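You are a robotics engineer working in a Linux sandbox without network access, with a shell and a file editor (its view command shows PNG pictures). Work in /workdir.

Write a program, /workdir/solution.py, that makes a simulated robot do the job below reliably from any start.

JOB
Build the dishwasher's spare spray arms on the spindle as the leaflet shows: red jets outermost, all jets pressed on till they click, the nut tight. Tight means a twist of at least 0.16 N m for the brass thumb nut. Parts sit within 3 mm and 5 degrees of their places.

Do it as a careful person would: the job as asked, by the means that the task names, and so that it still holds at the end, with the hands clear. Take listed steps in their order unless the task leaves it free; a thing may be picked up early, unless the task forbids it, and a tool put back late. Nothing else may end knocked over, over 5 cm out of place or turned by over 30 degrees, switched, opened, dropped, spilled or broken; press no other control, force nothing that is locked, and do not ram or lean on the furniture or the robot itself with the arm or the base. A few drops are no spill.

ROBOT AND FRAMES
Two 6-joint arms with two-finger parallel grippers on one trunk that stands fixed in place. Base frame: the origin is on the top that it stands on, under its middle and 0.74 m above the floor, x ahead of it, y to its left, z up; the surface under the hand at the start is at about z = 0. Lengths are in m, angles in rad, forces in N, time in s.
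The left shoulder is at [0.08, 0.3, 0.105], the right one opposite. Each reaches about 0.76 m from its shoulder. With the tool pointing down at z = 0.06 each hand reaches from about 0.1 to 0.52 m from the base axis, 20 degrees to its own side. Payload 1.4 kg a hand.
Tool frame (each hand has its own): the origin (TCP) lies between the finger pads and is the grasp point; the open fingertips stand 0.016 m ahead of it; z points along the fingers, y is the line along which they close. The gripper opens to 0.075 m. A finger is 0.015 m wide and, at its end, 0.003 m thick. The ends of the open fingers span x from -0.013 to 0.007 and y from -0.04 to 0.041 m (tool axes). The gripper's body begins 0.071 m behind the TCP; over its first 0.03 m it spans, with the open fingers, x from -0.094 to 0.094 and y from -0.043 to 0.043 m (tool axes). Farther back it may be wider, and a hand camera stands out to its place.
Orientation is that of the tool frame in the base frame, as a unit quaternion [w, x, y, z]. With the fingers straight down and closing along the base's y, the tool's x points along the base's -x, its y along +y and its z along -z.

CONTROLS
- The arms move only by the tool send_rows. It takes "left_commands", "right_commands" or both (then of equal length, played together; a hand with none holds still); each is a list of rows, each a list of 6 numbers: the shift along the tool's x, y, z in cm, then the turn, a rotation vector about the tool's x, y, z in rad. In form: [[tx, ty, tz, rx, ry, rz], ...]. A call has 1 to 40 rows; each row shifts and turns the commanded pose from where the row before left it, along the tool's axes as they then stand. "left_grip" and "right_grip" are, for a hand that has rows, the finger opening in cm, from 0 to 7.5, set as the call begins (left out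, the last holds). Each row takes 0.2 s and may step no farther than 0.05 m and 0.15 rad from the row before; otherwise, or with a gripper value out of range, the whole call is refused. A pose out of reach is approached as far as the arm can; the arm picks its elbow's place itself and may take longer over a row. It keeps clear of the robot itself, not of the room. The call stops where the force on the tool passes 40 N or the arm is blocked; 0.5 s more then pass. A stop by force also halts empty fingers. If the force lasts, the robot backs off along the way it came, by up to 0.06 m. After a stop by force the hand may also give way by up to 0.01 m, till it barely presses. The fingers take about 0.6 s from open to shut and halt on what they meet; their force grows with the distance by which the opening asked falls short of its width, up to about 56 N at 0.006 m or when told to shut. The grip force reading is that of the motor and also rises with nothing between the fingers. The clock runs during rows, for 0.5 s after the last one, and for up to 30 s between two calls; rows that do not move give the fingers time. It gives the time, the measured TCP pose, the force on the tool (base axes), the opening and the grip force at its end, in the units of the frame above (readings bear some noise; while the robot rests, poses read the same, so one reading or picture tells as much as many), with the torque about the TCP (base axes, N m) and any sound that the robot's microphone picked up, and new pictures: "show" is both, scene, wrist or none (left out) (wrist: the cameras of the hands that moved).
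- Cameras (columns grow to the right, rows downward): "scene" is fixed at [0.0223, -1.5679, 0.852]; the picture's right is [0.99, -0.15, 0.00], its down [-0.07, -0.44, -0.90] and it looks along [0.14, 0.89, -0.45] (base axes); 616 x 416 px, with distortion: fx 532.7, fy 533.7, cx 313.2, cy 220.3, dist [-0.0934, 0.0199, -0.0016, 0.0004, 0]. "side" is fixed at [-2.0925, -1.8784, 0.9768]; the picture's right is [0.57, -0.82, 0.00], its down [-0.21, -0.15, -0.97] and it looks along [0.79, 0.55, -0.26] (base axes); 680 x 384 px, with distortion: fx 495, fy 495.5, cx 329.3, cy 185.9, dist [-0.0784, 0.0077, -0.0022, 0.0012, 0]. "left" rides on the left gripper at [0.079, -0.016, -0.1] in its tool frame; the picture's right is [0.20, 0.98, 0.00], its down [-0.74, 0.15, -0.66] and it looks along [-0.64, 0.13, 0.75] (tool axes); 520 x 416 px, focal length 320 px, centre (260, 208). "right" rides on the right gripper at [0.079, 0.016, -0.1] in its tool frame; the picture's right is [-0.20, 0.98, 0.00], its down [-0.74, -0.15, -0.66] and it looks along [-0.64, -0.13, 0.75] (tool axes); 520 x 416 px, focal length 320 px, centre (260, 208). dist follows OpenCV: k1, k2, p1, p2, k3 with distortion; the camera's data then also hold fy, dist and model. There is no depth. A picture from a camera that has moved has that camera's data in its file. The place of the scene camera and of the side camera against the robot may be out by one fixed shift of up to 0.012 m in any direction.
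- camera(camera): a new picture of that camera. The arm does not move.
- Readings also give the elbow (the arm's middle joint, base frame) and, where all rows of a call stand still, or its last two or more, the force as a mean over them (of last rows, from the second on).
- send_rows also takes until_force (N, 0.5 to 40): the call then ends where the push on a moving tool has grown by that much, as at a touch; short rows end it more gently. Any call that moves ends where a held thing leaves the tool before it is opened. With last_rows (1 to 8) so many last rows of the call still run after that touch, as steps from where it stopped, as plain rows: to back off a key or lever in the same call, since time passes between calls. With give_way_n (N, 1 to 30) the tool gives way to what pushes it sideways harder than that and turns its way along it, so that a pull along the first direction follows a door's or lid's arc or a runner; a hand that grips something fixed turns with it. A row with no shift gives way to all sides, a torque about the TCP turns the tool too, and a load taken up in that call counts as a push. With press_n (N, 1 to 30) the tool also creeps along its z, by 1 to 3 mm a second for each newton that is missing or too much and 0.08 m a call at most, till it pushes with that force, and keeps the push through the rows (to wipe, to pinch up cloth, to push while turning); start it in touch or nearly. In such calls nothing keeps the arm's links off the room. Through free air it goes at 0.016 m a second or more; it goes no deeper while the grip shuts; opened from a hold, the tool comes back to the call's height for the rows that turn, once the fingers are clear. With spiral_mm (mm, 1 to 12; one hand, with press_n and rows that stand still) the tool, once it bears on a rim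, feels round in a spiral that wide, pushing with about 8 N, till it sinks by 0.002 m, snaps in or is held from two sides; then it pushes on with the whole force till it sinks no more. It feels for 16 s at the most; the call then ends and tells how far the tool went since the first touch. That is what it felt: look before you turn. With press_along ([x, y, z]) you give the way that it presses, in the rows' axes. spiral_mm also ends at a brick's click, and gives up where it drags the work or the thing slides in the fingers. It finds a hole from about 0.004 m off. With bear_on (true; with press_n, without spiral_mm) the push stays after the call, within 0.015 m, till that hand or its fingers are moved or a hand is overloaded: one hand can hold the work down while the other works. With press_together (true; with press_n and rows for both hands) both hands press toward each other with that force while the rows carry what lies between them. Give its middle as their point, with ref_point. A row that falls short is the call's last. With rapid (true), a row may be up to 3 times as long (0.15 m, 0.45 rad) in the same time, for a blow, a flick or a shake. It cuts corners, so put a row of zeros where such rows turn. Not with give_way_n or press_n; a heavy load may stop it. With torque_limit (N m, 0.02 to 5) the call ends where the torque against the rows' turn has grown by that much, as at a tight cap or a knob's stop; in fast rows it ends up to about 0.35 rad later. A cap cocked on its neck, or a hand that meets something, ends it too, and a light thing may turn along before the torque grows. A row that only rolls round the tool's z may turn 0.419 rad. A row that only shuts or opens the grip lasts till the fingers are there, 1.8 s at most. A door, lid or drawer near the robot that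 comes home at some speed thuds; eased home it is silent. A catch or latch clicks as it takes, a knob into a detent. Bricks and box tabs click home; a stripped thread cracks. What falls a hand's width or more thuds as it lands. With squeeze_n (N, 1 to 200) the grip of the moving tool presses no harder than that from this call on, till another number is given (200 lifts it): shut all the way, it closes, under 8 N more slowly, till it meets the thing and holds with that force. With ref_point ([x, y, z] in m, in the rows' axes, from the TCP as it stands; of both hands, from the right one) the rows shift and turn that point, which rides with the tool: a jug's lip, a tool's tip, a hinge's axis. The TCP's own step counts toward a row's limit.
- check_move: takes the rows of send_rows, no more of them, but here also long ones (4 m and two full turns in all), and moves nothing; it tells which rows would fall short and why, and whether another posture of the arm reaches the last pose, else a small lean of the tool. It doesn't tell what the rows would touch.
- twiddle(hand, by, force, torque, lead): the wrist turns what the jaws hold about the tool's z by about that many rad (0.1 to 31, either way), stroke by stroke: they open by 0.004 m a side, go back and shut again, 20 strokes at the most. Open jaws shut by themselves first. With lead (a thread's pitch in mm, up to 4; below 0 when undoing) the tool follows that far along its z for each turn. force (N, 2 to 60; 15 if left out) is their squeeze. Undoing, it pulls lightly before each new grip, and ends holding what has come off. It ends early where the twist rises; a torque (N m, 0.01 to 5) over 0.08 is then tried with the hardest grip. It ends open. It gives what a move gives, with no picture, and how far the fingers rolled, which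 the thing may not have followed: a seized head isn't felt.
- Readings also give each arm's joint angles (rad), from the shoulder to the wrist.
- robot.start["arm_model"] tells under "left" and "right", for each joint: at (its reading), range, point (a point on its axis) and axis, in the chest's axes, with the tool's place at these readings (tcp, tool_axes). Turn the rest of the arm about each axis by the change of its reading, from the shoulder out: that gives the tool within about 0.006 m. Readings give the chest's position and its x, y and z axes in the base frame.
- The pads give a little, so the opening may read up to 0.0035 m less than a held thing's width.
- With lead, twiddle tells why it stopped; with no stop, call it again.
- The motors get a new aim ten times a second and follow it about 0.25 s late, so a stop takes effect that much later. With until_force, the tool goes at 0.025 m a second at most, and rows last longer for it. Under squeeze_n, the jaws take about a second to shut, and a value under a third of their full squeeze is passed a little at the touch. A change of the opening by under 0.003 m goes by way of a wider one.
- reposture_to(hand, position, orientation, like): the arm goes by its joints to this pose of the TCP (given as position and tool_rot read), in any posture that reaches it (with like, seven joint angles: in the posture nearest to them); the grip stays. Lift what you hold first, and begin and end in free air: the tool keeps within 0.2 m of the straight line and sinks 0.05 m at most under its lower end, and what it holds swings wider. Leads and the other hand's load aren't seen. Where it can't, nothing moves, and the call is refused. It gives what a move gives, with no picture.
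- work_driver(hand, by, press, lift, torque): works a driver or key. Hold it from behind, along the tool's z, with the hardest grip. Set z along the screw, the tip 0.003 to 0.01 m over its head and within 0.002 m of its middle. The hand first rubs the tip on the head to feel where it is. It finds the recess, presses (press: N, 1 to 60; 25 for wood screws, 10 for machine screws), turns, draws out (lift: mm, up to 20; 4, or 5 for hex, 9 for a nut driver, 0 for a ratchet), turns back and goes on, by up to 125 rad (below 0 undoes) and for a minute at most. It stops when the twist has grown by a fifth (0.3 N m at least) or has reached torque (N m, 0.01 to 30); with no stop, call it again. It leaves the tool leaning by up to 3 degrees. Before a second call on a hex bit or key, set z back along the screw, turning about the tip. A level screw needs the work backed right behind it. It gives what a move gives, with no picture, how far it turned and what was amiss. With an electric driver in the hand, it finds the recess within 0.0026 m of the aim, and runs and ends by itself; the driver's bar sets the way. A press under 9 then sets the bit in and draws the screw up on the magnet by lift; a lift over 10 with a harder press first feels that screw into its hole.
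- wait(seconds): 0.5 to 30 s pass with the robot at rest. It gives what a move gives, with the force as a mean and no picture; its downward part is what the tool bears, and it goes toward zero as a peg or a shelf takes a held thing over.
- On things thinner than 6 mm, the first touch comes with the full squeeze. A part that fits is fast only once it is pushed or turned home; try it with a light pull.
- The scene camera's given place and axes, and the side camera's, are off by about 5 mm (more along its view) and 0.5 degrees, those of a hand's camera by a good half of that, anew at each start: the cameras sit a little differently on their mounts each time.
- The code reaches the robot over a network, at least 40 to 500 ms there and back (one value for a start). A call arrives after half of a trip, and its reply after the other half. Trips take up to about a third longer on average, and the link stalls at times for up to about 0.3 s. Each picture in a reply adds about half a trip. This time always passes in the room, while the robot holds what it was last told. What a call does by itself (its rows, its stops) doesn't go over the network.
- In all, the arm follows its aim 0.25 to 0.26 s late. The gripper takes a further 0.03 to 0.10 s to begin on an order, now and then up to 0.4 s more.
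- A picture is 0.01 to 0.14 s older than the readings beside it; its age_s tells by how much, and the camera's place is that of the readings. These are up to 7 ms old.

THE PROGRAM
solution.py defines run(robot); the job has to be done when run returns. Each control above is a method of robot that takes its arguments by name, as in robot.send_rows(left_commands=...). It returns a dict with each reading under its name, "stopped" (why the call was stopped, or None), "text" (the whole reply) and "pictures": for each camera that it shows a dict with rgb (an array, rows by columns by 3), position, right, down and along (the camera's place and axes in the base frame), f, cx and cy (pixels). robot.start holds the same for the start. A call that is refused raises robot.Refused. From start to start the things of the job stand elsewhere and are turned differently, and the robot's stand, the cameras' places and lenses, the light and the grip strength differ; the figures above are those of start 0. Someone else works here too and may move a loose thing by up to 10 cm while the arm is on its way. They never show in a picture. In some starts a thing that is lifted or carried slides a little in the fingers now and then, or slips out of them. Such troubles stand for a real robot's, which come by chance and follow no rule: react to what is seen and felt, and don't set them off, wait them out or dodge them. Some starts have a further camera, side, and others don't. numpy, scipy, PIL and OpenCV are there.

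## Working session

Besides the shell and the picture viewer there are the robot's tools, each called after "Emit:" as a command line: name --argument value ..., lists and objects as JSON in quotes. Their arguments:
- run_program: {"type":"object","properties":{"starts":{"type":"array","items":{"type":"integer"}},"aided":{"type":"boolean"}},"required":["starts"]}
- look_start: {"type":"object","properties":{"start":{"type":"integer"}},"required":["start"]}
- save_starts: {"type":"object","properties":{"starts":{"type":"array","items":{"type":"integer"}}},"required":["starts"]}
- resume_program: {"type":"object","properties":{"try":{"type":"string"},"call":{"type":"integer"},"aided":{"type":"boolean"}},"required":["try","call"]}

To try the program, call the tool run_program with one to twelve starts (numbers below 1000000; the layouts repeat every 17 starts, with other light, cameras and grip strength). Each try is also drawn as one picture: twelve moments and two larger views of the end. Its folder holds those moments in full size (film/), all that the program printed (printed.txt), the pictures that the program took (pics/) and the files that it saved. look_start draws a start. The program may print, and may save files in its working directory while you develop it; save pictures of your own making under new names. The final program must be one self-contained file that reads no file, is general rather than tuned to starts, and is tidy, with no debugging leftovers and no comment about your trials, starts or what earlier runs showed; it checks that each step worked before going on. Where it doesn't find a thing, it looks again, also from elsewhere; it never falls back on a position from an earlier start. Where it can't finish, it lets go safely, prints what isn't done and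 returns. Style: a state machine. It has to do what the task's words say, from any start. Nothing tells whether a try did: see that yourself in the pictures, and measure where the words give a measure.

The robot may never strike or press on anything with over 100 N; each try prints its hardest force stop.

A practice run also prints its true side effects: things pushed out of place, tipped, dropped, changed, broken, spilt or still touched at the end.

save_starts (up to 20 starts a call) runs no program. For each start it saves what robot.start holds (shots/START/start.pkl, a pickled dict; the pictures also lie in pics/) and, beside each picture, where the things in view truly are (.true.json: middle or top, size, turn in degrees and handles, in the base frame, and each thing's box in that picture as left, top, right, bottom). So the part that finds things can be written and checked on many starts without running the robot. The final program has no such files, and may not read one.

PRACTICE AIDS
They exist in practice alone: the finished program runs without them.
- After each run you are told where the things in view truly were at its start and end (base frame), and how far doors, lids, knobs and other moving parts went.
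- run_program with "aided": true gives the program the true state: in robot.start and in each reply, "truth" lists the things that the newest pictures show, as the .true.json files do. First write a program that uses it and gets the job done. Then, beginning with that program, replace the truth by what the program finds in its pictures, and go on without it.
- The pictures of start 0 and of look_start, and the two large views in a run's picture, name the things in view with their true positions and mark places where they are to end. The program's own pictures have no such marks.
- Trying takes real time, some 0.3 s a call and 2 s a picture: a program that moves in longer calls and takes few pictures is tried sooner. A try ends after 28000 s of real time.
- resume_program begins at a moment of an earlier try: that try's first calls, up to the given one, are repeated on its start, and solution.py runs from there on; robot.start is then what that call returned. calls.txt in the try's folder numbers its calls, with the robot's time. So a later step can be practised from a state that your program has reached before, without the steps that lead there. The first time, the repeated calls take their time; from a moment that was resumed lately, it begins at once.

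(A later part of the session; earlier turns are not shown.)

View /tmp/m.png

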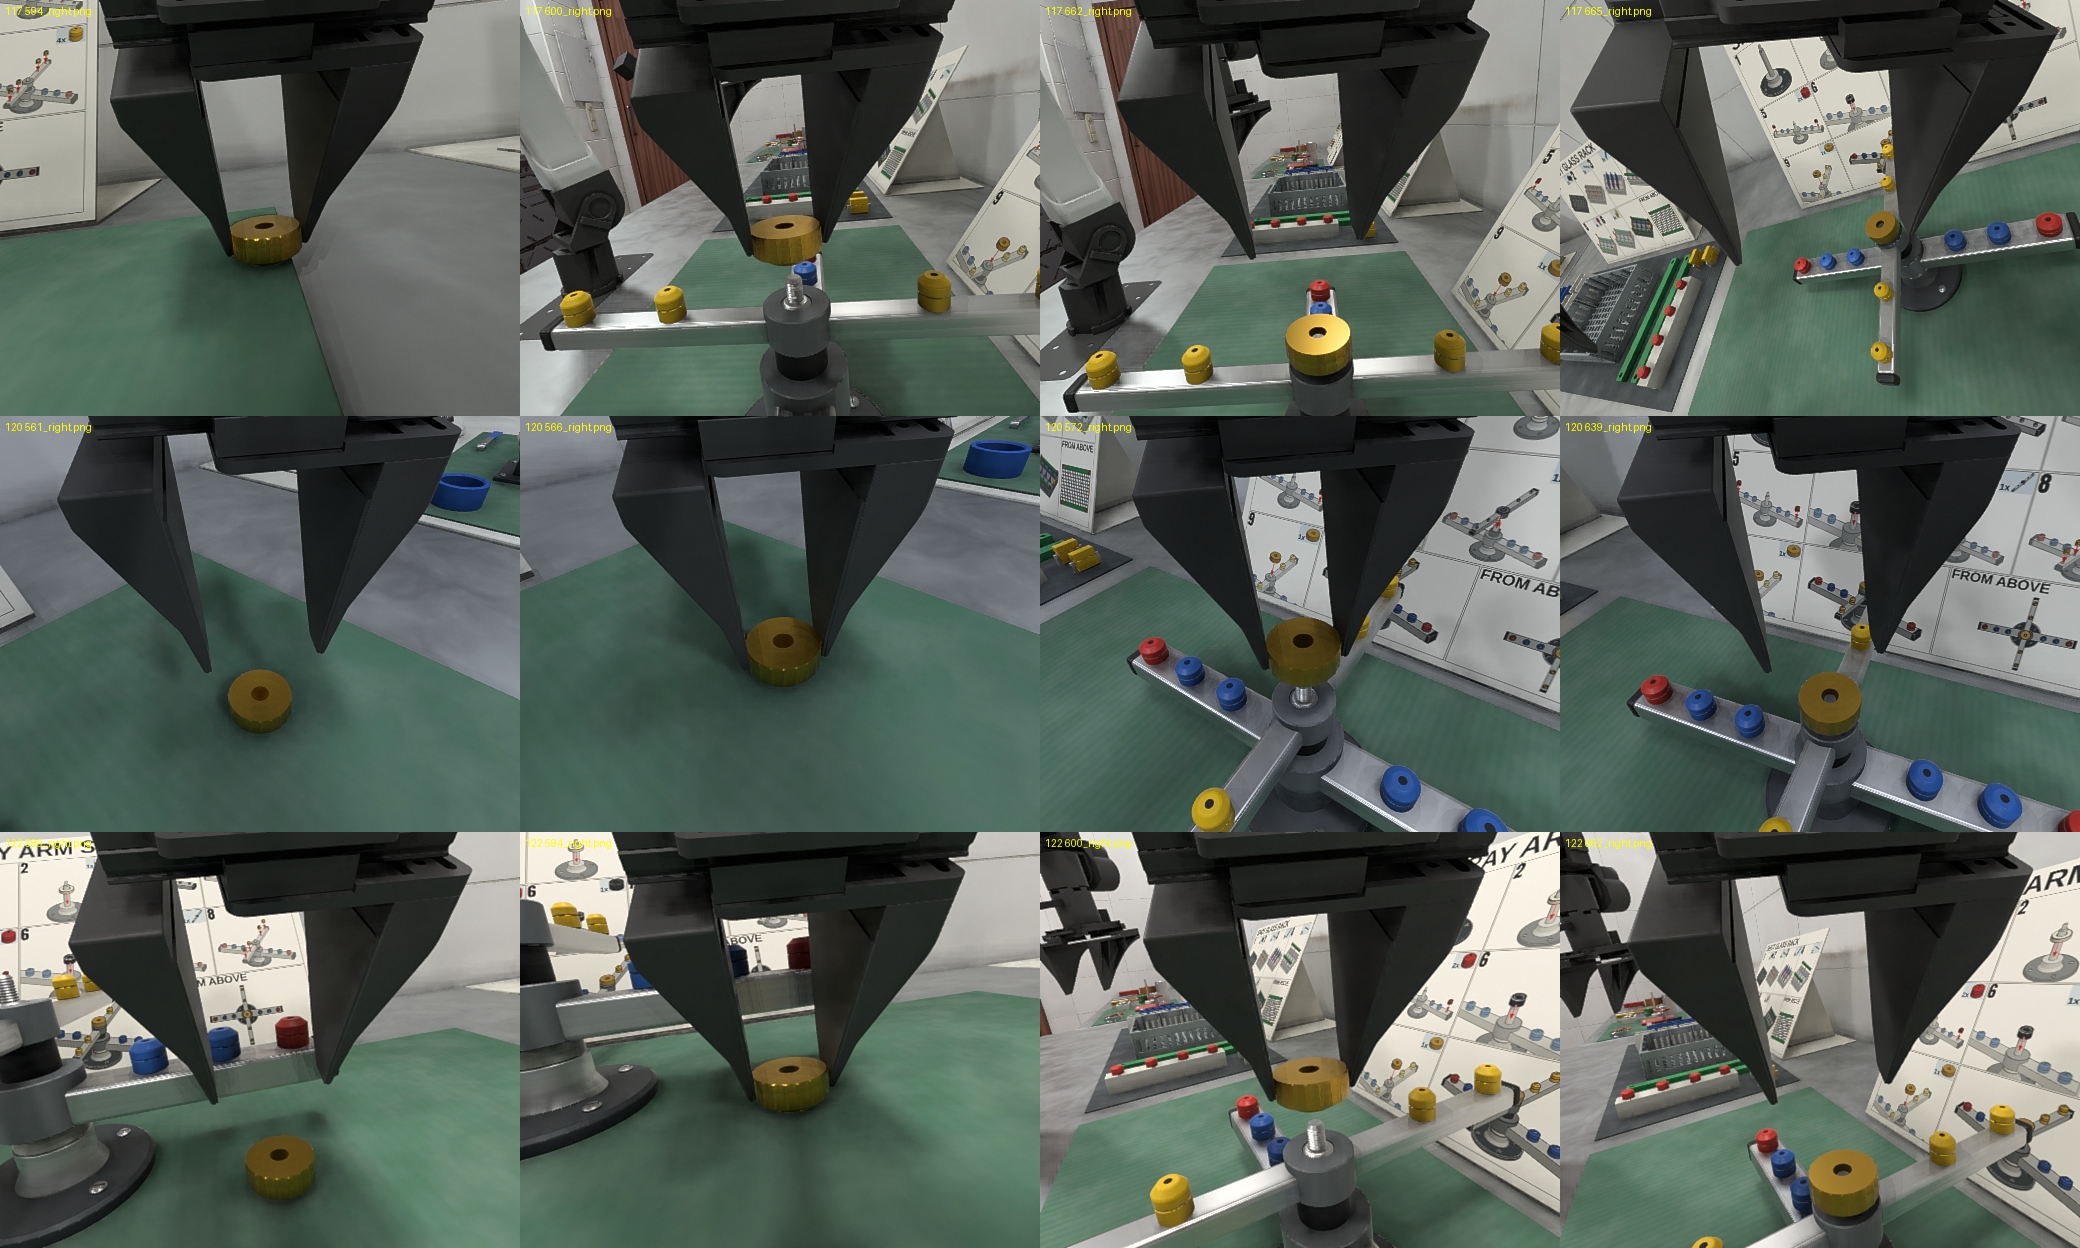

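```bash
cd /workdir; cat src/d_vision.py
```

```text
# ---------------------------------------------------------------------------- finding things in a picture

# Where the top of a small part may point: up, down, or any level way.
ATTITUDES = np.vstack([UP, -UP, level(np.radians(np.arange(0, 360, 15)))])


def colour_masks(rgb):
    red, green, blue = np.moveaxis(rgb.astype(np.float32) + 4, -1, 0)
    return {BLUE: (blue > 1.25 * green) & (blue > 1.7 * red),
            RED: (red > 1.6 * green) & (red > 1.5 * blue),
            YELLOW: (green > 1.6 * blue) & (red > 0.95 * green) & (red < 1.6 * green),
            NUT: (green > 1.35 * blue) & (red > 0.9 * green) & (red < 1.7 * green),
            BUSH: (green < 80) & (green < 1.3 * red) & ~is_mat(rgb),
            RING: (green > 95) & ~is_mat(rgb)}


def is_mat(rgb):
    red, green, blue = np.moveaxis(rgb.astype(np.float32) + 4, -1, 0)
    return (green > 1.12 * red) & (green * green > 1.25 * red * blue) & (green > 0.95 * blue)


def circle(centre, radius, axis=UP, count=32):
    """Points on a circle, and its tangents there."""
    first = unit(np.cross(axis, [0.0, 1.0, 0.0] if abs(axis[1]) < 0.9 else [1.0, 0.0, 0.0]))
    angles = np.linspace(0, 2 * np.pi, count, endpoint=False)[:, None]
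    outward = np.cos(angles) * first + np.sin(angles) * np.cross(axis, first)
    return centre + radius * outward, np.cross(axis, outward)


def find_dot(shot, point, radius, reach):
    """The darkest dot of this radius within `reach` of a point: its pixel and its contrast."""
    pixel, scale = shot.project(point), shot.scale(point)
    blur = max(0.7, 0.62 * radius * scale * np.sqrt(shot.steepness(point)))
    half = int(reach * scale + 5 * blur + 3)
    if not shot.sees(pixel):
        return pixel, 0.0
    patch = cv2.getRectSubPix(shot.tones.max(2), (2 * half + 1,) * 2, tuple(pixel.tolist()))
    contrast = cv2.GaussianBlur(patch, (0, 0), 1.8 * blur) - cv2.GaussianBlur(patch, (0, 0), blur)
    rows, columns = np.mgrid[-half:half + 1, -half:half + 1]
    peaks = (contrast == cv2.dilate(contrast, None)) & (np.hypot(rows, columns) <= reach * scale + 1)
    if not peaks.any():
        return pixel, 0.0
    row, column = np.unravel_index(np.where(peaks, contrast, -9).argmax(), contrast.shape)
    fine = [0.5 * (a - c) / min(a + c - 2 * b, -1e-9)
            for a, b, c in (contrast[row, column - 1:column + 2], contrast[row - 1:row + 2, column])]
    return pixel + [column - half, row - half] + fine, float(contrast[row, column])


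def find_nipple(shot, arm, top):
    """The pixel of a nipple's top, a dark bore in a bright dome on a dark post; None if it isn't seen."""
    toward = shot.place - top
    rim = arm.nipple_radius * level(np.arctan2(toward[1], toward[0]) + np.array([-0.7, 0, 0.7]))
    probes = np.array([top + 0.1 * rim, top + 0.75 * rim - 0.0007 * UP, top + rim - 0.0045 * UP])
    steps = np.linspace(-0.004, 0.004, 41) * shot.scale(top)
    shifts = np.stack(np.meshgrid(steps, steps), -1).reshape(-1, 2)
    pixels = shot.project(probes)[:, :, None] + shifts
    grey = cv2.GaussianBlur(shot.tones.mean(2), (0, 0), 0.0003 * shot.scale(top))
    bore, dome, post = sample(grey, pixels).mean(1)
    score = np.sqrt(np.maximum(dome - bore, 0) * np.maximum(dome - post, 0)) * shot.sees(pixels[0, 1])
    return shot.project(top) + shifts[score.argmax()] if score.max() > 0.55 else None


def blobs(shot, kinds):
    """Patches in a small part's colour and of about its size: the kind, and its middle if it lies on the bench."""
    (height, width), masks = shot.rgb.shape[:2], colour_masks(shot.rgb)
    for kind in kinds:
        mask = cv2.morphologyEx(masks[kind].astype(np.uint8), cv2.MORPH_CLOSE, np.ones((3, 3)))
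        contours, family = cv2.findContours(mask, cv2.RETR_CCOMP, cv2.CHAIN_APPROX_NONE)
        for i, contour in enumerate(contours):
            if len(contour) < 20 or family[0, i, 3] >= 0:
                continue
            moments, pixels = cv2.moments(cv2.convexHull(contour)), contour[:, 0]
            if moments["m00"] < 40 or pixels.min() < 1 or (pixels.max(0) > [width - 2, height - 2]).any():
                continue
            middle = shot.at_height(np.array([moments["m10"], moments["m01"]]) / moments["m00"], 0.009)
            rims = [circle(middle + dz * UP, r * kind.radius, count=16)[0]
                    for r, dz in ((1, -0.007), (1, 0.005), (0.5, 0.008))]
            expected = cv2.contourArea(cv2.convexHull(np.float32(shot.project(np.vstack(rims)))))
            if shot.steepness(middle) > 0.4 and (0.6 if kind.is_jet else 0.25) < moments["m00"] / expected < 1.4 \
                    and cv2.contourArea(contour) > 0.75 * moments["m00"]:
                yield kind, middle


def find_jets(shot):
    """Upright jets, by their colour and the dark orifice on top."""
    for kind, middle in blobs(shot, (BLUE, RED, YELLOW)):
        pixel, contrast = find_dot(shot, middle + 0.008 * UP, kind.hole, 0.004)
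        if contrast > 0.04:
            yield kind, pixel


def girth(sections, heights):
    """The radius of a stack of cylinders at these heights. Cones bridge the gaps between them."""
    sections = np.array(sections)
    return np.interp(heights, np.maximum.accumulate(sections[:, 1:].ravel()), sections[:, 0].repeat(2), -1, -1)


def outline(shot, foot, sections, holes=(), axis=UP):
    """The visible edges of a stack of cylinders (radius, from, to): points and tangents."""
    across = unit(np.cross(axis, shot.place - foot))
    edges = [circle(foot + end * axis, hole, axis, 24) for hole, end in zip(holes, (0, sections[-1][2]))]
    for radius, low, high in sections:
        count = int(np.clip(radius * 2400, 16, 64))
        edges += [circle(foot + level_ * axis, radius, axis, count) for level_ in (low, high)]
        for side, level_ in product((-1, 1), np.arange(low + 0.002, high - 0.001, 0.003)):
            edges.append(([foot + level_ * axis + side * radius * across], [axis]))
    points, tangents = (np.concatenate(part) for part in zip(*edges))
    toward = points[:, None] - foot + unit(shot.place - points)[:, None] * np.geomspace(0.001, 0.13, 24)[:, None]
    along = toward @ axis
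    out = np.linalg.norm(toward - along[..., None] * axis, axis=-1)
    hidden = (out < girth(sections, along) - 2e-4).any(1)
    return points[~hidden], tangents[~hidden]


def trace(shot, points, tangents, anchor, reach, depth=0.06):
    """Shifts model edges onto the picture's edges, by up to `reach` across the line of sight and
    a share `depth` along it. Gives the anchor's new place and the share of the edges found."""
    pixels = shot.project(points)
    visible = shot.sees(pixels)
    if visible.mean() < 0.4:
        return anchor, 0.0
    points, tangents, pixels = points[visible], tangents[visible], pixels[visible]
    normals = unit(shot.project(points + 1e-4 * tangents) - pixels)[:, ::-1] * [1, -1]
    scale = shot.scale(anchor)
    moves = np.array([shot.axes[:, 0] / scale, shot.axes[:, 1] / scale, (anchor - shot.place) * depth / 3])
    gains = np.stack([((shot.project(points + move) - pixels) * normals).sum(1) for move in moves], 1)
    span = int(np.ceil(reach * scale))
    width = int(1.5 * span + 3 * np.abs(gains[:, 2]).max()) + 3
    offsets = np.arange(-width, width + 0.1, 0.5)
    lines = pixels[:, None] + offsets[:, None] * normals[:, None]
    slope = np.linalg.norm(sample(shot.tones, lines + normals[:, None]) - sample(shot.tones, lines - normals[:, None]), axis=2)
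    slope *= sample(cv2.erode(shot.clear, None, borderValue=0), lines)
    before, after = np.roll(slope, 1, 1), np.roll(slope, -1, 1)
    strength = ((slope >= before) & (slope > after)) * slope ** 2 / (slope ** 2 + 0.09 ** 2)
    places = offsets + 0.25 * (before - after) / np.minimum(before + after - 2 * slope, -1e-6)
    votes = cv2.GaussianBlur(strength, (9, 1), 1.6)
    steps = np.arange(-span, span + 1)
    trials = np.stack(np.meshgrid(steps, steps, np.arange(-3, 4)), -1).reshape(-1, 3)
    index = np.rint(2 * (trials @ gains.T + width)).astype(int).clip(0, len(offsets) - 1)
    shift = trials[votes[np.arange(len(points)), index].sum(1).argmax()].astype(float)
    for _ in range(4):
        miss = places - (gains @ shift)[:, None]
        weight = strength * np.exp(-0.5 * (miss / max(0.9, 0.0006 * scale)) ** 2)
        miss, weight = (np.take_along_axis(a, weight.argmax(1)[:, None], 1)[:, 0] for a in (miss, weight))
        shift += np.linalg.solve(gains.T * weight @ gains + 0.05 * np.eye(3), gains.T @ (weight * miss))
    return anchor + shift @ moves, float(weight.mean())


def trace_part(shot, kind, top, reach, axis=UP, depth=0.06):
    """Fits a round part near where the middle of its top is thought to be."""
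    if kind is SPINDLE:
        edges = outline(shot, top - 0.009 * UP, SPINDLE_SECTIONS[:2])
    else:
        edges = outline(shot, top - kind.height * axis, kind.sections, kind.holes, axis)
    return trace(shot, *edges, top, reach, depth)


def top_colour(shot, kind, top):
    pixels = shot.project(circle(top, (kind.radius + kind.hole) / 2)[0])
    colours = sample(shot.rgb, pixels[shot.sees(pixels)]).astype(float)
    middle = np.median(colours, 0)
    return middle, np.percentile(np.abs(colours - middle).max(1), 75) / (middle.mean() + 20)


def circle_kernels(radius):
    """Kernels that sum, round a circle, how well the edges run along it."""
    size = int(radius + 3)
    rows, columns = np.mgrid[-size:size + 1, -size:size + 1].astype(np.float32)
    ring = np.exp(-0.5 * ((np.hypot(rows, columns) - radius) / 0.7) ** 2)
    angle = 2 * np.arctan2(rows, columns)
    return ring * np.cos(angle) / ring.sum(), ring * np.sin(angle) / ring.sum()


def round_candidates(shot, kinds, cell=0.0015, half=0.36, z=0.018):
    """Places where a view from above shows a part's two concentric circles."""
    ticks = np.arange(-half, half, cell)
    grid = np.stack(np.broadcast_arrays(shot.place[0] + ticks, shot.place[1] + ticks[:, None], z), -1)
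    pixels = shot.project(grid)
    valid = (shot.sees(pixels) & (shot.steepness(grid) > 0.45)).astype(np.uint8)
    left, top, width, height = cv2.boundingRect(valid)
    if min(width, height) < 30:
        return
    grid, pixels, valid = (a[top:top + height, left:left + width] for a in (grid, pixels, valid))
    above = sample(shot.tones, pixels)
    dx, dy = cv2.Sobel(above, -1, 1, 0) / 4, cv2.Sobel(above, -1, 0, 1) / 4
    xx, yy, xy = ((a * b) @ np.ones(3, np.float32) for a, b in ((dx, dx), (dy, dy), (dx, dy)))
    gain = cv2.erode(valid, None) / (xx + yy + np.float32(0.12 ** 2))
    field_ = (xx - yy) * gain, 2 * xy * gain

    def roundness(radius):
        return sum(cv2.filter2D(f, -1, k) for f, k in zip(field_, circle_kernels(radius / cell)))

    for kind in kinds:
        top_z = kind.height + MAT
        zoom = (shot.place[2] - z) / (shot.place[2] - top_z)
        score = roundness(kind.radius * zoom)
        if kind is not SPINDLE:
            score = np.sqrt(np.maximum(score, 0) * np.maximum(roundness(kind.hole * zoom), 0))
        rows, columns = np.nonzero((score == cv2.dilate(score, np.ones((15, 15)))) & (score > 0.3))
        for i in np.argsort(-score[rows, columns])[:3]:
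            yield kind, shot.at_height(pixels[rows[i], columns[i]], top_z), score[rows[i], columns[i]]


def colour_fits(shot, kind, top, evenness):
    """Whether the top of what lies here has this part's colour."""
    if shot.sees(shot.project(circle(top, (kind.radius + kind.hole) / 2)[0])).mean() < 0.4:
        return False
    colour, spread = top_colour(shot, kind, top)
    red, green, blue = colour + 4
    if kind is NUT:
        return spread < 1.6 * evenness and 0.95 < red / green < 1.6 and blue < 0.92 * green
    darkest, brightest = kind.shades
    grey = colour.min() + 12 > 0.75 * colour.max()
    return grey and darkest < colour.mean() < brightest and spread < evenness * (2.5 if kind is SPINDLE else 1)


def bar_yaw(shot, kind, top, yaws):
    """Which of these turns about its hub puts an arm's long edges on the picture's, and how well."""
    distances = np.arange(kind.radius + 0.008, kind.half_length, 0.005)
    along, across = level(yaws)[:, None], level(yaws + np.pi / 2)[:, None]
    middle = top - NIPPLE * UP + along * np.r_[-distances, distances][:, None]
    near = np.sign(((shot.place - middle) * across).sum(-1, keepdims=True)) * kind.half_top * across
    strengths, visible = [], True
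    for edge in (middle + near, middle - near, middle + near - (kind.height - NIPPLE) * UP):
        pixels = shot.project(edge)
        normals = unit(shot.project(edge + 1e-4 * along) - pixels)[..., ::-1] * [1, -1]
        spacing = np.maximum(1.0, 0.0007 * shot.scale(edge))[..., None]
        tones = np.stack([sample(shot.tones, pixels + i * spacing * normals) for i in range(-2, 3)])
        slope = np.linalg.norm(tones[2:] - tones[:-2], axis=-1)
        slope = 0.7 * slope.max(0) + 0.3 * slope[1]
        strengths.append(slope ** 2 / (slope ** 2 + 0.15 ** 2))
        visible = visible & shot.sees(pixels + 3 * normals) & shot.sees(pixels - 3 * normals) & (shot.steepness(edge) > 0.3)
    first, second, third = (np.sum(a * visible, 1) / (visible.sum(1) + 5) for a in strengths)
    score = np.sqrt(second * (np.maximum(first, third) + first + third) / 3)
    best = score.argmax()
    offsets = wrap(yaws - yaws[best], np.pi)
    weight = np.maximum(score - 0.85 * score[best], 1e-9) * (np.abs(offsets) < 0.07)
    return yaws[best] + weight @ offsets / weight.sum(), float(score[best])


def find_fingertips(shots):
    """Pixels of the two open fingertips, in what stays the same over one hand's pictures."""
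    place, axes = shots[0].hand.mount
    local = (FINGERTIPS - place) @ axes
    tips = []
    for column, row in (local[:, :2] / local[:, 2:] * shots[0].focal + shots[0].centre - [32, 28]).astype(int):
        steady = np.percentile([s.rgb[row:row + 64, column:column + 64].mean(2) for s in shots], 70, axis=0)
        steady = cv2.resize(np.float32(steady), None, fx=4, fy=4, interpolation=cv2.INTER_CUBIC)
        dark = np.uint8(steady < (np.percentile(steady, 4) + np.percentile(steady[:128], 30)) / 2)
        count, labels, stats, _ = cv2.connectedComponentsWithStats(cv2.morphologyEx(dark, cv2.MORPH_OPEN, np.ones((5, 5))))
        if count < 2:
            return None
        finger = 1 + stats[1:, cv2.CC_STAT_AREA].argmax()
        top = stats[finger, cv2.CC_STAT_TOP]
        rows, columns = np.nonzero(labels[top:top + 12] == finger)
        tips.append([column + (columns.mean() + 0.5) / 4 - 0.5, row + (top + rows.mean() + 0.5) / 4 - 0.5])
    return np.array(tips)


def find_round(shot, kind, top, expected=False):
    """A round part or an arm's hub near this place: its pixel, the fit's quality and its yaw.
    Of an expected part a good outline is proof enough, whatever shadows fall on it."""
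    if not expected and not colour_fits(shot, kind, top, 0.3):
        return None
    fitted, quality = trace_part(shot, kind, top, 0.003)
    sure = expected and quality > 0.66
    if not sure and (quality < (0.52 if kind is SPINDLE else 0.57) or not colour_fits(shot, kind, fitted, 0.14)):
        return None
    pixel, yaw = shot.project(fitted), 0.0
    if kind.is_arm or kind is RING:
        yaw, bar = bar_yaw(shot, kind if kind.is_arm else THIN, shot.at_height(pixel, top[2]), np.radians(np.arange(180)))
        if (bar > (0.33 if sure and kind.is_arm else 0.47)) != kind.is_arm:
            return None
    return pixel, quality, yaw * kind.is_arm


def likeness(kind, axis, middle, rays, cell):
    """Pictures of a part and of the ground round it, along these rays from the origin. Whatever
    the light and the colours, some sum of them is close to the real picture."""
    count = int(2 * np.hypot(kind.radius, kind.height / 2) / cell) + 1
    offsets = rays[:, :, None] * (np.linalg.norm(middle) + np.arange(-count, count + 1)[:, None] * cell / 2) - middle
    along = offsets @ axis
    out = np.sqrt(np.maximum((offsets * offsets).sum(-1) - along * along, 0))
    inside = out < girth(kind.sections, along + kind.height / 2)
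    solid, first = inside.any(2, keepdims=True), inside.argmax(2)[..., None]
    hole = solid & (np.take_along_axis(out, first, 2) < np.where(np.take_along_axis(along, first, 2) < 0, *kind.holes))
    slopes = np.gradient(cv2.GaussianBlur(np.where(solid, first, count) / 2, (0, 0), 0.6))
    normals = unit(np.dstack([*slopes, np.ones(solid.shape)]))
    return np.dstack([solid - 0.7 * hole, normals * (solid & ~hole), ~solid * rays])


def find_attitude(shot, kind, middle, believed):
    """Which way a small part's top points, by its outline and its shading, and where its middle is.
    The longer the vector `believed`, the more it takes to find another way. None if no such part is here."""
    cell = np.hypot(kind.radius, kind.height / 2) / 13
    ticks = np.arange(-16, 17) * cell * shot.scale(middle)
    pixels = shot.project(middle) + np.dstack(np.meshgrid(ticks, ticks))
    patch = cv2.GaussianBlur(sample(shot.rgb, pixels).astype(float), (0, 0), 0.7).reshape(-1, 3)
    rays, blur = unit(shot.ray(pixels)), np.hypot(0.7, 0.8 / (shot.scale(middle) * cell))
    fits = []
    for axis in ATTITUDES:
        top, quality = trace_part(shot, kind, middle + kind.height / 2 * axis, 0.004, axis, 0.03)
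        fitted = top - kind.height / 2 * axis
        pictures = cv2.GaussianBlur(likeness(kind, axis, fitted - shot.place, rays, cell), (0, 0), blur).reshape(len(patch), -1)
        rest = patch - pictures @ np.linalg.lstsq(pictures, patch, rcond=None)[0]
        unexplained = (rest.var(0).sum() + 1) / (patch.var(0).sum() + 1)
        cost = np.log(unexplained) - 5 * quality - (axis @ believed) * (axis @ unit(believed) > 0.9)
        fits.append((cost, (axis, fitted) if quality > 0.55 and unexplained < 0.45 else None))
    return min(fits, key=lambda fit: fit[0])[1]
```

```bash
cd /workdir; cat src/c_parts.py src/e_bench.py
```

```text
# ---------------------------------------------------------------------------- the kit

@dataclass(frozen=True)
class Kind:
    """A kind of part: a round body with a hole, and for the two arms a bar with nipples."""
    name: str
    radius: float
    height: float
    hole: float
    count: int = 1
    seat: float = 0.0            # height of its foot once it is built in
    grip: float = 0.003          # how far above its foot the fingers end
    half_length: float = 0.0
    half_width: float = 0.0
    half_top: float = 0.0        # the bar's sides are rounded; its flat top is this wide
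    nipples: tuple = ()
    nipple_radius: float = 0.0
    shades: tuple = (0, 256)     # how bright a grey part's top may look
    fallen: "Kind" = None        # if this stands for a part that has fallen over: that part's kind

    @property
    def is_arm(self):
        return self.half_length > 0

    @property
    def is_jet(self):
        return self.count > 1

    @property
    def holes(self):
        """Radii of the openings in its foot and in its top."""
        return 0.52 * self.radius if self.is_jet else self.hole, self.hole

    @property
    def sections(self):
        """Its round body as cylinders: the radius, and the heights of both ends above its foot."""
        if self.is_jet:
            return (self.radius, 0.0005, 0.007), (0.97 * self.radius, 0.007, 0.0117), (0.56 * self.radius, 0.0146, 0.015)
        if self is NUT:
            return (0.0094, 0.0, 0.005), (self.radius, 0.005, self.height)
        return ((self.radius, 0.0, self.height),)


MAT = 0.003
NIPPLE = 0.008                   # how far a nipple stands up from its bar
SPINDLE = Kind("spindle", 0.045, 0.006, 0.0175, shades=(25, 125))
SHOULDER, SPINDLE_TIP = 0.099, 0.111          # between them is the thread
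SPINDLE_SECTIONS = ((0.045, 0.003, 0.009), (0.0175, 0.009, 0.029), (0.0067, 0.029, SHOULDER), (0.004, SHOULDER, SPINDLE_TIP))
RING = Kind("slide ring", 0.0171, 0.009, 0.007, seat=0.029, grip=0.0015, shades=(120, 256))
WIDE = Kind("wide wash arm", 0.0219, 0.026, 0.007, seat=0.038, grip=0.008, half_length=0.149, half_width=0.014,
            half_top=0.012, nipples=(-0.131, -0.093, -0.055, 0.055, 0.093, 0.131), nipple_radius=0.004, shades=(60, 200))
BLUE = Kind("blue wash jet", 0.009, 0.015, 0.002, count=4, grip=0.005)
RED = Kind("red drive jet", 0.009, 0.015, 0.002, count=2, grip=0.005)
BUSH = Kind("spacer bush", 0.0127, 0.016, 0.008, seat=0.064, shades=(10, 105))
THIN = Kind("thin rinse arm", 0.0158, 0.020, 0.007, seat=0.080, grip=0.004, half_length=0.13, half_width=0.008,
            half_top=0.0075, nipples=(-0.112, -0.061, 0.061, 0.112), nipple_radius=0.0026, shades=(60, 200))
YELLOW = Kind("yellow rinse jet", 0.007, 0.015, 0.0016, count=4, grip=0.005)
NUT = Kind("brass thumb nut", 0.0157, 0.015, 0.004, seat=0.100, grip=0.005)
PARTS = (RING, WIDE, BLUE, RED, BUSH, THIN, YELLOW, NUT)
# After a fall, a small part may lie on its side (its yaw is then where its top points) or upside down.
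ON_SIDE = {kind: Kind(kind.name + " on its side", kind.radius, 2 * kind.radius, 0.0, half_width=kind.height / 2,
                      grip=max(kind.radius - 0.006, 0.002), fallen=kind) for kind in PARTS if not kind.is_arm}
UPTURNED = {kind: Kind("upturned " + kind.name, kind.radius, kind.height, 0.0, grip=0.002, fallen=kind)
            for kind in (BLUE, RED, YELLOW, NUT)}
WANTED_YAW = {WIDE: np.pi / 2, THIN: 0.0}
JET_PLACES = {BLUE: [(WIDE, d) for d in WIDE.nipples[1:-1]],
              RED: [(WIDE, WIDE.nipples[0]), (WIDE, WIDE.nipples[-1])],
              YELLOW: [(THIN, d) for d in THIN.nipples]}
NUT_PITCH, NUT_CATCHES = 0.00125, 0.1065      # the height of its foot when the thread takes it


# ---------------------------------------------------------------------------- the map of the bench

# The work place, measured from the spindle: the leaflet on its easel, the wall, and the
# stretch of bench between the neighbouring kits.
LEAFLET_FOOT, LEAFLET_HALF_WIDTH, LEAFLET_HEIGHT, LEAFLET_LEAN = 0.149, 0.213, 0.27, np.radians(29)
WALL = 0.355
OWN_STRETCH = (-0.535, 0.385)
# Their room, as blocks that are open to the back: front, right, left, height and lean of the front.
NEIGHBOURS = ((-0.18, 0.395, 9, 0.07, 0), (-0.14, 0.57, 9, 0.14, 0), (0.149, 0.51, 9, 0.27, LEAFLET_LEAN),
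              (-0.3, -9, -0.56, 0.12, 0), (0.06, -9, -0.58, 0.27, LEAFLET_LEAN))
BENCH_GRID = np.array(list(product(np.arange(-0.36, 0.34, 0.02), np.arange(-0.52, 0.38, 0.02), [0.015])))
MAT_GRID = np.stack(np.meshgrid(np.arange(-125, 126), np.arange(-225, 226), 0, indexing="ij"), -1)[:, :, 0] * 0.002
PIXELS = 320                     # about the focal length: turns bearings into pixels


@dataclass(eq=False)
class Sighting:
    """The middle of a thing's top (or a point `lift` above it) in one picture."""
    kind: Kind
    hand: Hand
    joints: np.ndarray
    bearing: np.ndarray
    quality: float
    yaw: float = 0.0
    lift: float = 0.0

    @classmethod
    def of(cls, shot, kind, pixel, quality, yaw=0.0, lift=0.0):
        return cls(kind, shot.hand, shot.joints, (pixel - shot.centre) / shot.focal, quality, yaw, lift)

    def at_height(self, z):
        place, axes = self.hand.camera(self.joints)
        ray = axes @ [*self.bearing, 1]
        return place + ray * (z - place[2]) / min(ray[2], -1e-3)


@dataclass(eq=False)
class Thing:
    """A loose part, or the spindle."""
    kind: Kind
    top: np.ndarray
    yaw: float = 0.0
    sightings: list = field(default_factory=list)
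    misses: int = 0

    @property
    def foot(self):
        return self.top - self.kind.height * UP

    @property
    def middle(self):
        return self.top - self.kind.height / 2 * UP

    @property
    def attitude(self):
        """Where the part's own top points."""
        if not self.kind.fallen:
            return UP
        return level(self.yaw) if self.kind is ON_SIDE[self.kind.fallen] else -UP

    @property
    def present(self):
        return self.misses < min(2, len(self.sightings))

    @property
    def score(self):
        return sum(sighting.quality for sighting in self.sightings)

    def seen_in(self, joints):
        return any(sighting.joints is joints for sighting in self.sightings)

    def shows_at(self, shot, pixel):
        return np.linalg.norm(shot.at_height(pixel, self.top[2]) - self.top) < 0.004

    def corners(self):
        return part_corners(self.kind, self.foot, rotation(self.yaw * UP))

    def gap(self, other):
        return np.linalg.norm(self.corners()[:, None] - other.corners(), axis=-1).min()

    def overlaps(self, other):
        least = 0.025 if self.kind is other.kind else 0.7 * (self.kind.radius + other.kind.radius)
        return np.linalg.norm((self.top - other.top)[:2]) < least


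def part_corners(kind, foot, axes):
    """Points on a part's outside; `axes` has its bar's direction first and its axis last."""
    rim = kind.radius * level(np.linspace(0, 2 * np.pi, 12, endpoint=False))
    points = [rim, rim + kind.height * UP]
    if kind.is_arm:
        length = np.linspace(-kind.half_length, kind.half_length, 25)
        points.append(list(product(length, (-kind.half_width, kind.half_width), (0, kind.height))))
    return foot + np.concatenate(points) @ axes.T


class Bench:
    """Where everything is. Each picture also refines the calibration of the hand that took it."""

    def __init__(self, hands):
        self.hands = hands
        self.things = []
        self.fingertips = {}
        self.spindle = None
        self.mat = None
        self.stack = []          # the kinds that are on the spindle, from the lowest
        self.proud = 0.0         # how far the nut still stands above its seat
        self.yaws = {}           # of the arms on the spindle
        self.jets = {}           # (arm, nipple): the kind of jet that is on it
        self.arms_seen = []      # the arms on the spindle that the last picture showed
        self.unseen = np.ones(len(BENCH_GRID))

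    # -- what is known

    def axis(self, z):
        return np.array([*self.spindle.top[:2], z])

    def stack_sections(self):
        """The parts on the spindle as cylinders: radius, from, to."""
        feet = [kind.seat + self.proud * (kind is NUT) for kind in self.stack]
        return [(kind.radius, foot, foot + kind.height) for kind, foot in zip(self.stack, feet)]

    def nipple(self, arm, distance, yaw=None):
        """The top of a nipple of an arm on the spindle."""
        return self.axis(arm.seat + arm.height) + distance * level(self.yaws[arm] if yaw is None else yaw)

    def loose(self, kind=None):
        """The loose parts, the surest first. Of two that overlap, only the surer one counts."""
        kept = []
        for thing in sorted((t for t in self.things if t.present), key=lambda t: (t.misses, -t.score)):
            if not any(thing.overlaps(other) for other in kept):
                kept.append(thing)
        return [t for t in kept if t.kind is not SPINDLE and kind in (None, t.kind)]

    def strike_off(self, thing):
        """A thing is gone from its place, and so are any doubles of it."""
        for other in self.things:
            if other.overlaps(thing) and other is not self.spindle:
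                other.misses = np.inf

    def missing(self, kind):
        """How many of this kind are still to be built in."""
        return kind.count - (self.stack + list(self.jets.values())).count(kind)

    def astray(self, arm):
        """The turn that would bring an arm on the spindle to the leaflet's direction."""
        return wrap(WANTED_YAW[arm] - self.yaws[arm], np.pi)

    def foreseen(self, kind):
        """The bench as it should be when this kind's turn has come."""
        later = copy(self)
        earlier = PARTS[:PARTS.index(kind)]
        later.things = [thing for thing in self.things if thing.kind not in earlier]
        later.stack = [k for k in earlier if not k.is_jet]
        later.yaws = {k: self.yaws[k] + self.astray(k) if k in self.yaws else WANTED_YAW[k] for k in earlier if k.is_arm}
        later.jets = {**self.jets, **{place: k for k in earlier if k.is_jet for place in JET_PLACES[k]}}
        return later

    def inside_mat(self, point):
        """How far this point lies within the mat, and the way across the nearest edge."""
        gaps = np.r_[point[:2] - self.mat[0], self.mat[1] - point[:2]]
        return gaps.min(), gaps.argmin() * np.pi / 2

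    def leans(self, thing):
        """Whether a small part stands aslant, half on the mat's edge."""
        return not thing.kind.is_arm and -thing.kind.radius - 0.001 < self.inside_mat(thing.top)[0] < 0.0015

    def support(self, thing):
        """The height that a thing's foot should have where it lies, and the doubt of that."""
        if thing.kind is SPINDLE:
            return MAT, 0.0002
        if self.mat is None:
            return 0.002, 0.002
        if thing.kind.is_arm:
            ends = [self.inside_mat(thing.top + side * thing.kind.half_length * level(thing.yaw))[0] for side in (-1, 0, 1)]
            lies_on, lies_off = ends[1] > 0.004, max(ends) < -0.02
        else:
            inside = self.inside_mat(thing.top)[0]
            lies_on, lies_off = inside > 0.003, inside < -thing.kind.radius - 0.003
        return (MAT, 0.0003) if lies_on else (0.0, 0.0003) if lies_off else (0.002, 0.0012)

    # -- taking in pictures

    def detect(self, shot, held=None, expected=None):
        """All sightings in one picture. It is left masked by what hides the bench."""
        shot.prepare()
        if held is not None:
            shot.hide(held)
        kinds, found, jets = [RING, WIDE, BUSH, THIN, NUT], [], list(find_jets(shot))
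        if self.spindle is None:
            kinds.append(SPINDLE)
        else:
            found += self.sight_spindle(shot)
            self.track_arms(shot)
            self.hide_spindle(shot, 0.0)
            self.hide_arms_and_leaflet(shot)
            kinds = [kind for kind in kinds if kind not in self.stack]
        seeds = [(t.kind, t.top) for t in self.things if t.present and t.kind in kinds and shot.sees(shot.project(t.top))]
        for kind, top, _ in round_candidates(shot, kinds):
            if not any(k is kind and np.linalg.norm(shot.project(top) - shot.project(t)) < 3 for k, t in seeds):
                seeds.append((kind, top))
        fits = [(kind, find_round(shot, kind, top, expected is not None and top is expected.top)) for kind, top in seeds]
        taken = []
        for kind, (pixel, quality, yaw) in sorted(((k, f) for k, f in fits if f), key=lambda fit: -fit[1][1]):
            if all(np.linalg.norm(pixel - other) > 10 for other in taken):
                taken.append(pixel)
                found.append(Sighting.of(shot, kind, pixel, quality, yaw))
        return found + [Sighting.of(shot, kind, pixel, 0.8) for kind, pixel in jets
                        if shot.sees(pixel) or expected is not None and expected.shows_at(shot, pixel)]

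    def sight_fallen(self, shot, expected):
        """Sightings of small parts that have fallen over. A thing that doesn't lie as believed is struck off."""
        known = self.loose()
        suspects = [t for t in known if t.kind.fallen or t is expected and t.kind in ON_SIDE and not self.leans(t)]
        for kind, middle in blobs(shot, [kind for kind in ON_SIDE if len(self.loose(kind)) < self.missing(kind)]):
            new = Thing(kind, middle + kind.height / 2 * UP)
            if not any(new.overlaps(thing) for thing in known) and not self.leans(new):
                suspects.append(new)
        found = []
        for thing in suspects:
            part, rim = thing.kind.fallen or thing.kind, circle(thing.middle, thing.kind.radius)[0]
            if thing is not expected and not shot.shows(rim).all():
                continue
            fit = find_attitude(shot, part, thing.middle, thing.attitude * (0.15 + 0.05 * min(len(thing.sightings), 5)))
            if fit is not None:
                (x, y, z), middle = fit
                kind = ON_SIDE[part] if z == 0 else UPTURNED.get(part, part) if z < 0 else part
                if kind is not thing.kind:
                    thing.misses = np.inf
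                if kind.fallen:
                    top = shot.at_height(shot.project(middle), MAT + kind.height / 2) + kind.height / 2 * UP
                    found.append(Sighting.of(shot, kind, shot.project(top), 0.8, np.arctan2(y, x) * (z == 0)))
        return found

    def sight_spindle(self, shot):
        """The spindle, by its base or by the uppermost part on it."""
        sections = [*SPINDLE_SECTIONS[:2], *self.stack_sections()]
        points, tangents = outline(shot, self.axis(0), sections + [(0.0067, sections[-1][2], SHOULDER)])
        low, high = (0.0, 0.03) if not self.stack else (sections[-1][1] + 0.004, sections[-1][2] + 1e-4)
        chosen = (points[:, 2] > low) & (points[:, 2] < high)
        anchor = self.axis(0.012 if not self.stack else high)
        fitted, quality = trace(shot, points[chosen], tangents[chosen], anchor, 0.004, 0.02)
        if quality < 0.55 or shot.steepness(anchor) < 0.4:
            return []
        return [Sighting.of(shot, SPINDLE, shot.project(fitted), quality, lift=anchor[2] - self.spindle.top[2])]

    def track_arms(self, shot):
        """The arms turn freely on the spindle, so every picture of them tells their yaw anew."""
        self.arms_seen = []
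        for arm, yaw in reversed(self.yaws.items()):
            top = self.axis(arm.seat + arm.height)
            self.hide_spindle(shot, arm.seat + 0.001)
            for span in (10, 90):
                found, score = bar_yaw(shot, arm, top, yaw + np.radians(np.arange(-span, span, span / 90 + 0.2)))
                change = abs(found - yaw)
                apart = all(abs(wrap(found - other, np.pi)) > 0.3 for k, other in self.yaws.items() if k is not arm)
                plain = score > min(0.44 + 1.2 * change, 0.6) and (span == 10 or apart)
                if change < np.radians(span - 1) and (plain or score > 0.44 and self.jets_seen(shot, arm, found) > 1):
                    self.yaws[arm] = found
                    self.arms_seen.append(arm)
                    break

    def jets_seen(self, shot, arm, yaw):
        """How many of an arm's jets show their colour where this yaw has them."""
        rings = [(kind, shot.project(circle(self.nipple(arm, distance, yaw), 0.6 * kind.radius)[0]))
                 for (owner, distance), kind in self.jets.items() if owner is arm]
        return sum(colour_masks(sample(shot.rgb, pixels))[kind].mean() > 0.7 for kind, pixels in rings)

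    def hide_spindle(self, shot, above):
        """Masks the spindle and the hubs on it, from this height up."""
        for radius, low, high in [*SPINDLE_SECTIONS[1:], *self.stack_sections()]:
            if high > above:
                shot.hide(np.vstack([circle(self.axis(z), radius + 0.001, count=12)[0] for z in (max(low, above), high)]))

    def hide_arms_and_leaflet(self, shot):
        across, up = np.meshgrid(np.linspace(-1, 1, 9) * LEAFLET_HALF_WIDTH, np.linspace(0, LEAFLET_HEIGHT, 9))
        shot.hide(self.axis(0) + np.stack([LEAFLET_FOOT + up * np.tan(LEAFLET_LEAN), across, up], -1).reshape(-1, 3))
        for arm, yaw in self.yaws.items():
            corners = product(np.linspace(-1, 1, 13) * arm.half_length, np.array([-1, 1]) * (arm.half_top + 0.005),
                              (arm.seat, arm.seat + arm.height + 0.008))
            shot.hide(self.axis(0) + np.array(list(corners)) @ rotation(yaw * UP).T)

    def note(self, sighting, gate):
        """Books a sighting with the nearest thing of its kind, or as a new thing."""
        if sighting.kind is SPINDLE and self.spindle is not None:
            self.spindle.sightings.append(sighting)
            return
        top = sighting.at_height(sighting.kind.height + 0.002)
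        if self.spindle is not None:
            x, y, _ = top - self.spindle.top
            if x > WALL or not OWN_STRETCH[0] < y < OWN_STRETCH[1]:
                return
        near = [(np.linalg.norm(sighting.at_height(t.top[2]) - t.top), t) for t in self.things
                if t.kind is sighting.kind and t.misses < np.inf and not t.seen_in(sighting.joints)]
        distance, thing = min(near, key=lambda pair: pair[0], default=(np.inf, None))
        if distance > gate:
            thing = Thing(sighting.kind, top)
            self.things.append(thing)
        thing.sightings.append(sighting)
        thing.misses = 0
        thing.top[:2] += (sighting.at_height(thing.top[2]) - thing.top)[:2] / len(thing.sightings)
        yaws = np.array([s.yaw for s in thing.sightings[-9 if thing.kind.is_arm else -1:]])
        thing.yaw = yaws[::-1][np.abs(wrap(yaws[::-1, None] - yaws, np.pi)).sum(1).argmin()]

    def observe(self, shot, held=None, expected=None):
        """Books what a picture shows, and what it should have shown but doesn't."""
        upright = self.detect(shot, held, expected)
        fallen = [] if self.mat is None else self.sight_fallen(shot, expected)
        for sighting in fallen + upright:
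            top = sighting.at_height(0.015)
            if not any(f.kind.fallen is sighting.kind and np.linalg.norm(f.at_height(0.015) - top) < 0.025 for f in fallen):
                self.note(sighting, 0.003 + 0.009 * np.linalg.norm(top - shot.place) / max(shot.steepness(top), 0.3))
        for thing in self.loose():
            if shot.shows(circle(thing.top, thing.kind.radius + 0.01)[0]).all() and not thing.seen_in(shot.joints):
                thing.misses += 1
        self.unseen[shot.shows(self.axis(0) + BENCH_GRID)] *= 0.2

    def survey(self, shots):
        """Builds the map from the first pictures. True if they show the spindle."""
        for hand in self.hands:
            self.fingertips[hand] = find_fingertips([s for s in shots if s.hand is hand])
            if self.fingertips[hand] is not None:
                self.fingertips[hand] = (self.fingertips[hand] - shots[0].centre) / shots[0].focal
        self.things, sightings = [], []
        for shot in shots:
            sightings += self.detect(shot)
            shot.forget()
        for gate, with_jets in ((0.09, False), (0.04, False), (0.02, True), (0.012, True), (0.008, True)):
            self.things = []
            for sighting in sorted(sightings, key=lambda s: -s.quality):
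                if with_jets or not sighting.kind.is_jet:
                    self.note(sighting, gate)
            self.adjust(5, looseness=gate / 0.006)
        self.spindle = max((t for t in self.things if t.kind is SPINDLE), key=lambda t: t.score, default=None)
        if self.spindle is None or len(self.spindle.sightings) < 3:
            self.spindle = None
            return False
        self.things, self.spindle.sightings = [self.spindle], []
        votes = 0
        for shot in shots:
            self.observe(shot)
            votes = votes + self.mat_votes(shot)
            shot.forget()
        self.fit_mat(votes)
        self.adjust(4)
        return True

    def mat_votes(self, shot):
        points = self.axis(MAT) + MAT_GRID
        pixels = shot.project(points)
        return (shot.sees(pixels) & (shot.steepness(points) > 0.6)) * np.where(is_mat(sample(shot.rgb, pixels)), 3, -1)

    def fit_mat(self, votes):
        """The mat's edges: going out from the spindle, where the votes for its colour end."""
        edges = []
        for profile in (votes[:, 75:-75].sum(1), votes[75:-75].sum(0)):
            middle = len(profile) // 2
            edges.append([-np.cumsum(profile[middle::-1]).argmax() - 0.5, np.cumsum(profile[middle:]).argmax() + 0.5])
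        self.mat = self.spindle.top[:2] + 0.002 * np.array(edges).T

    # -- least squares over all sightings

    def hand_misfit(self, hand, error, joints, points, bearings):
        """How badly a calibration explains a hand's sightings (in pixels), its fingertips and its first pose."""
        place, axes = hand.camera(joints, error)
        local = np.einsum("ni,nij->nj", points - place, axes)
        misfit = PIXELS * (local[:, :2] / local[:, 2:] - bearings)
        home = hand.chain.home
        priors = [error / ERROR_SPREAD, (hand.pose(home + hand.bending(home), error)[0] - hand.chain.tcp) / 0.003]
        if self.fingertips.get(hand) is not None:
            mount, turn = hand.camera_in_tool(error)
            tips = (FINGERTIPS - mount) @ turn
            priors.append(2 * PIXELS * (tips[:, :2] / tips[:, 2:] - self.fingertips[hand]).ravel())
        slopes = PIXELS * (axes[:, :, :2].swapaxes(1, 2) - local[:, :2, None] / local[:, 2:, None] * axes[:, None, :, 2])
        return misfit, np.concatenate(priors), slopes / local[:, 2:, None]

    def adjust(self, rounds, looseness=1.0):
        """Fits both hands' calibrations and all things' places to all sightings."""
        things, size = [t for t in self.things if t.sightings], len(ERROR_SPREAD)
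        first = size * len(self.hands)
        for _ in range(rounds):
            normal, right = np.diag(np.r_[np.zeros(first), np.full(3 * len(things), 100.0)]), np.zeros(first + 3 * len(things))
            for i, thing in enumerate(things):
                height, doubt = self.support(thing)
                normal[first + 3 * i + 2, first + 3 * i + 2] += doubt ** -2
                right[first + 3 * i + 2] += (height - thing.foot[2]) * doubt ** -2
            for h, hand in enumerate(self.hands):
                own = [(i, s) for i, thing in enumerate(things) for s in thing.sightings if s.hand is hand]
                data = (np.reshape([s.joints for _, s in own], (-1, 6)),
                        np.reshape([things[i].top + s.lift * UP for i, s in own], (-1, 3)),
                        np.reshape([s.bearing for _, s in own], (-1, 2)))
                misfit, priors, slopes = self.hand_misfit(hand, hand.error, *data)
                spread = looseness * np.array([0.6 if s.kind.is_jet else 1.0 for _, s in own])[:, None]
                weight = 1 / np.sqrt(spread ** 2 + 0.3 * (misfit ** 2).sum(1, keepdims=True))
                values = np.r_[(misfit * weight).ravel(), priors]
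                matrix = np.zeros((len(values), len(right)))
                for j, nudge in enumerate(1e-6 * np.eye(size)):
                    other, other_priors, _ = self.hand_misfit(hand, hand.error + nudge, *data)
                    matrix[:, size * h + j] = 1e6 * (np.r_[(other * weight).ravel(), other_priors] - values)
                for n, (i, _) in enumerate(own):
                    matrix[2 * n:2 * n + 2, first + 3 * i:first + 3 * i + 3] = slopes[n] * weight[n]
                normal += matrix.T @ matrix
                right -= matrix.T @ values
            step = np.linalg.solve(normal, right)
            for h, hand in enumerate(self.hands):
                hand.error = hand.error + step[size * h:size * (h + 1)]
            for thing, shift in zip(things, step[first:].reshape(-1, 3)):
                thing.top = thing.top + shift
```

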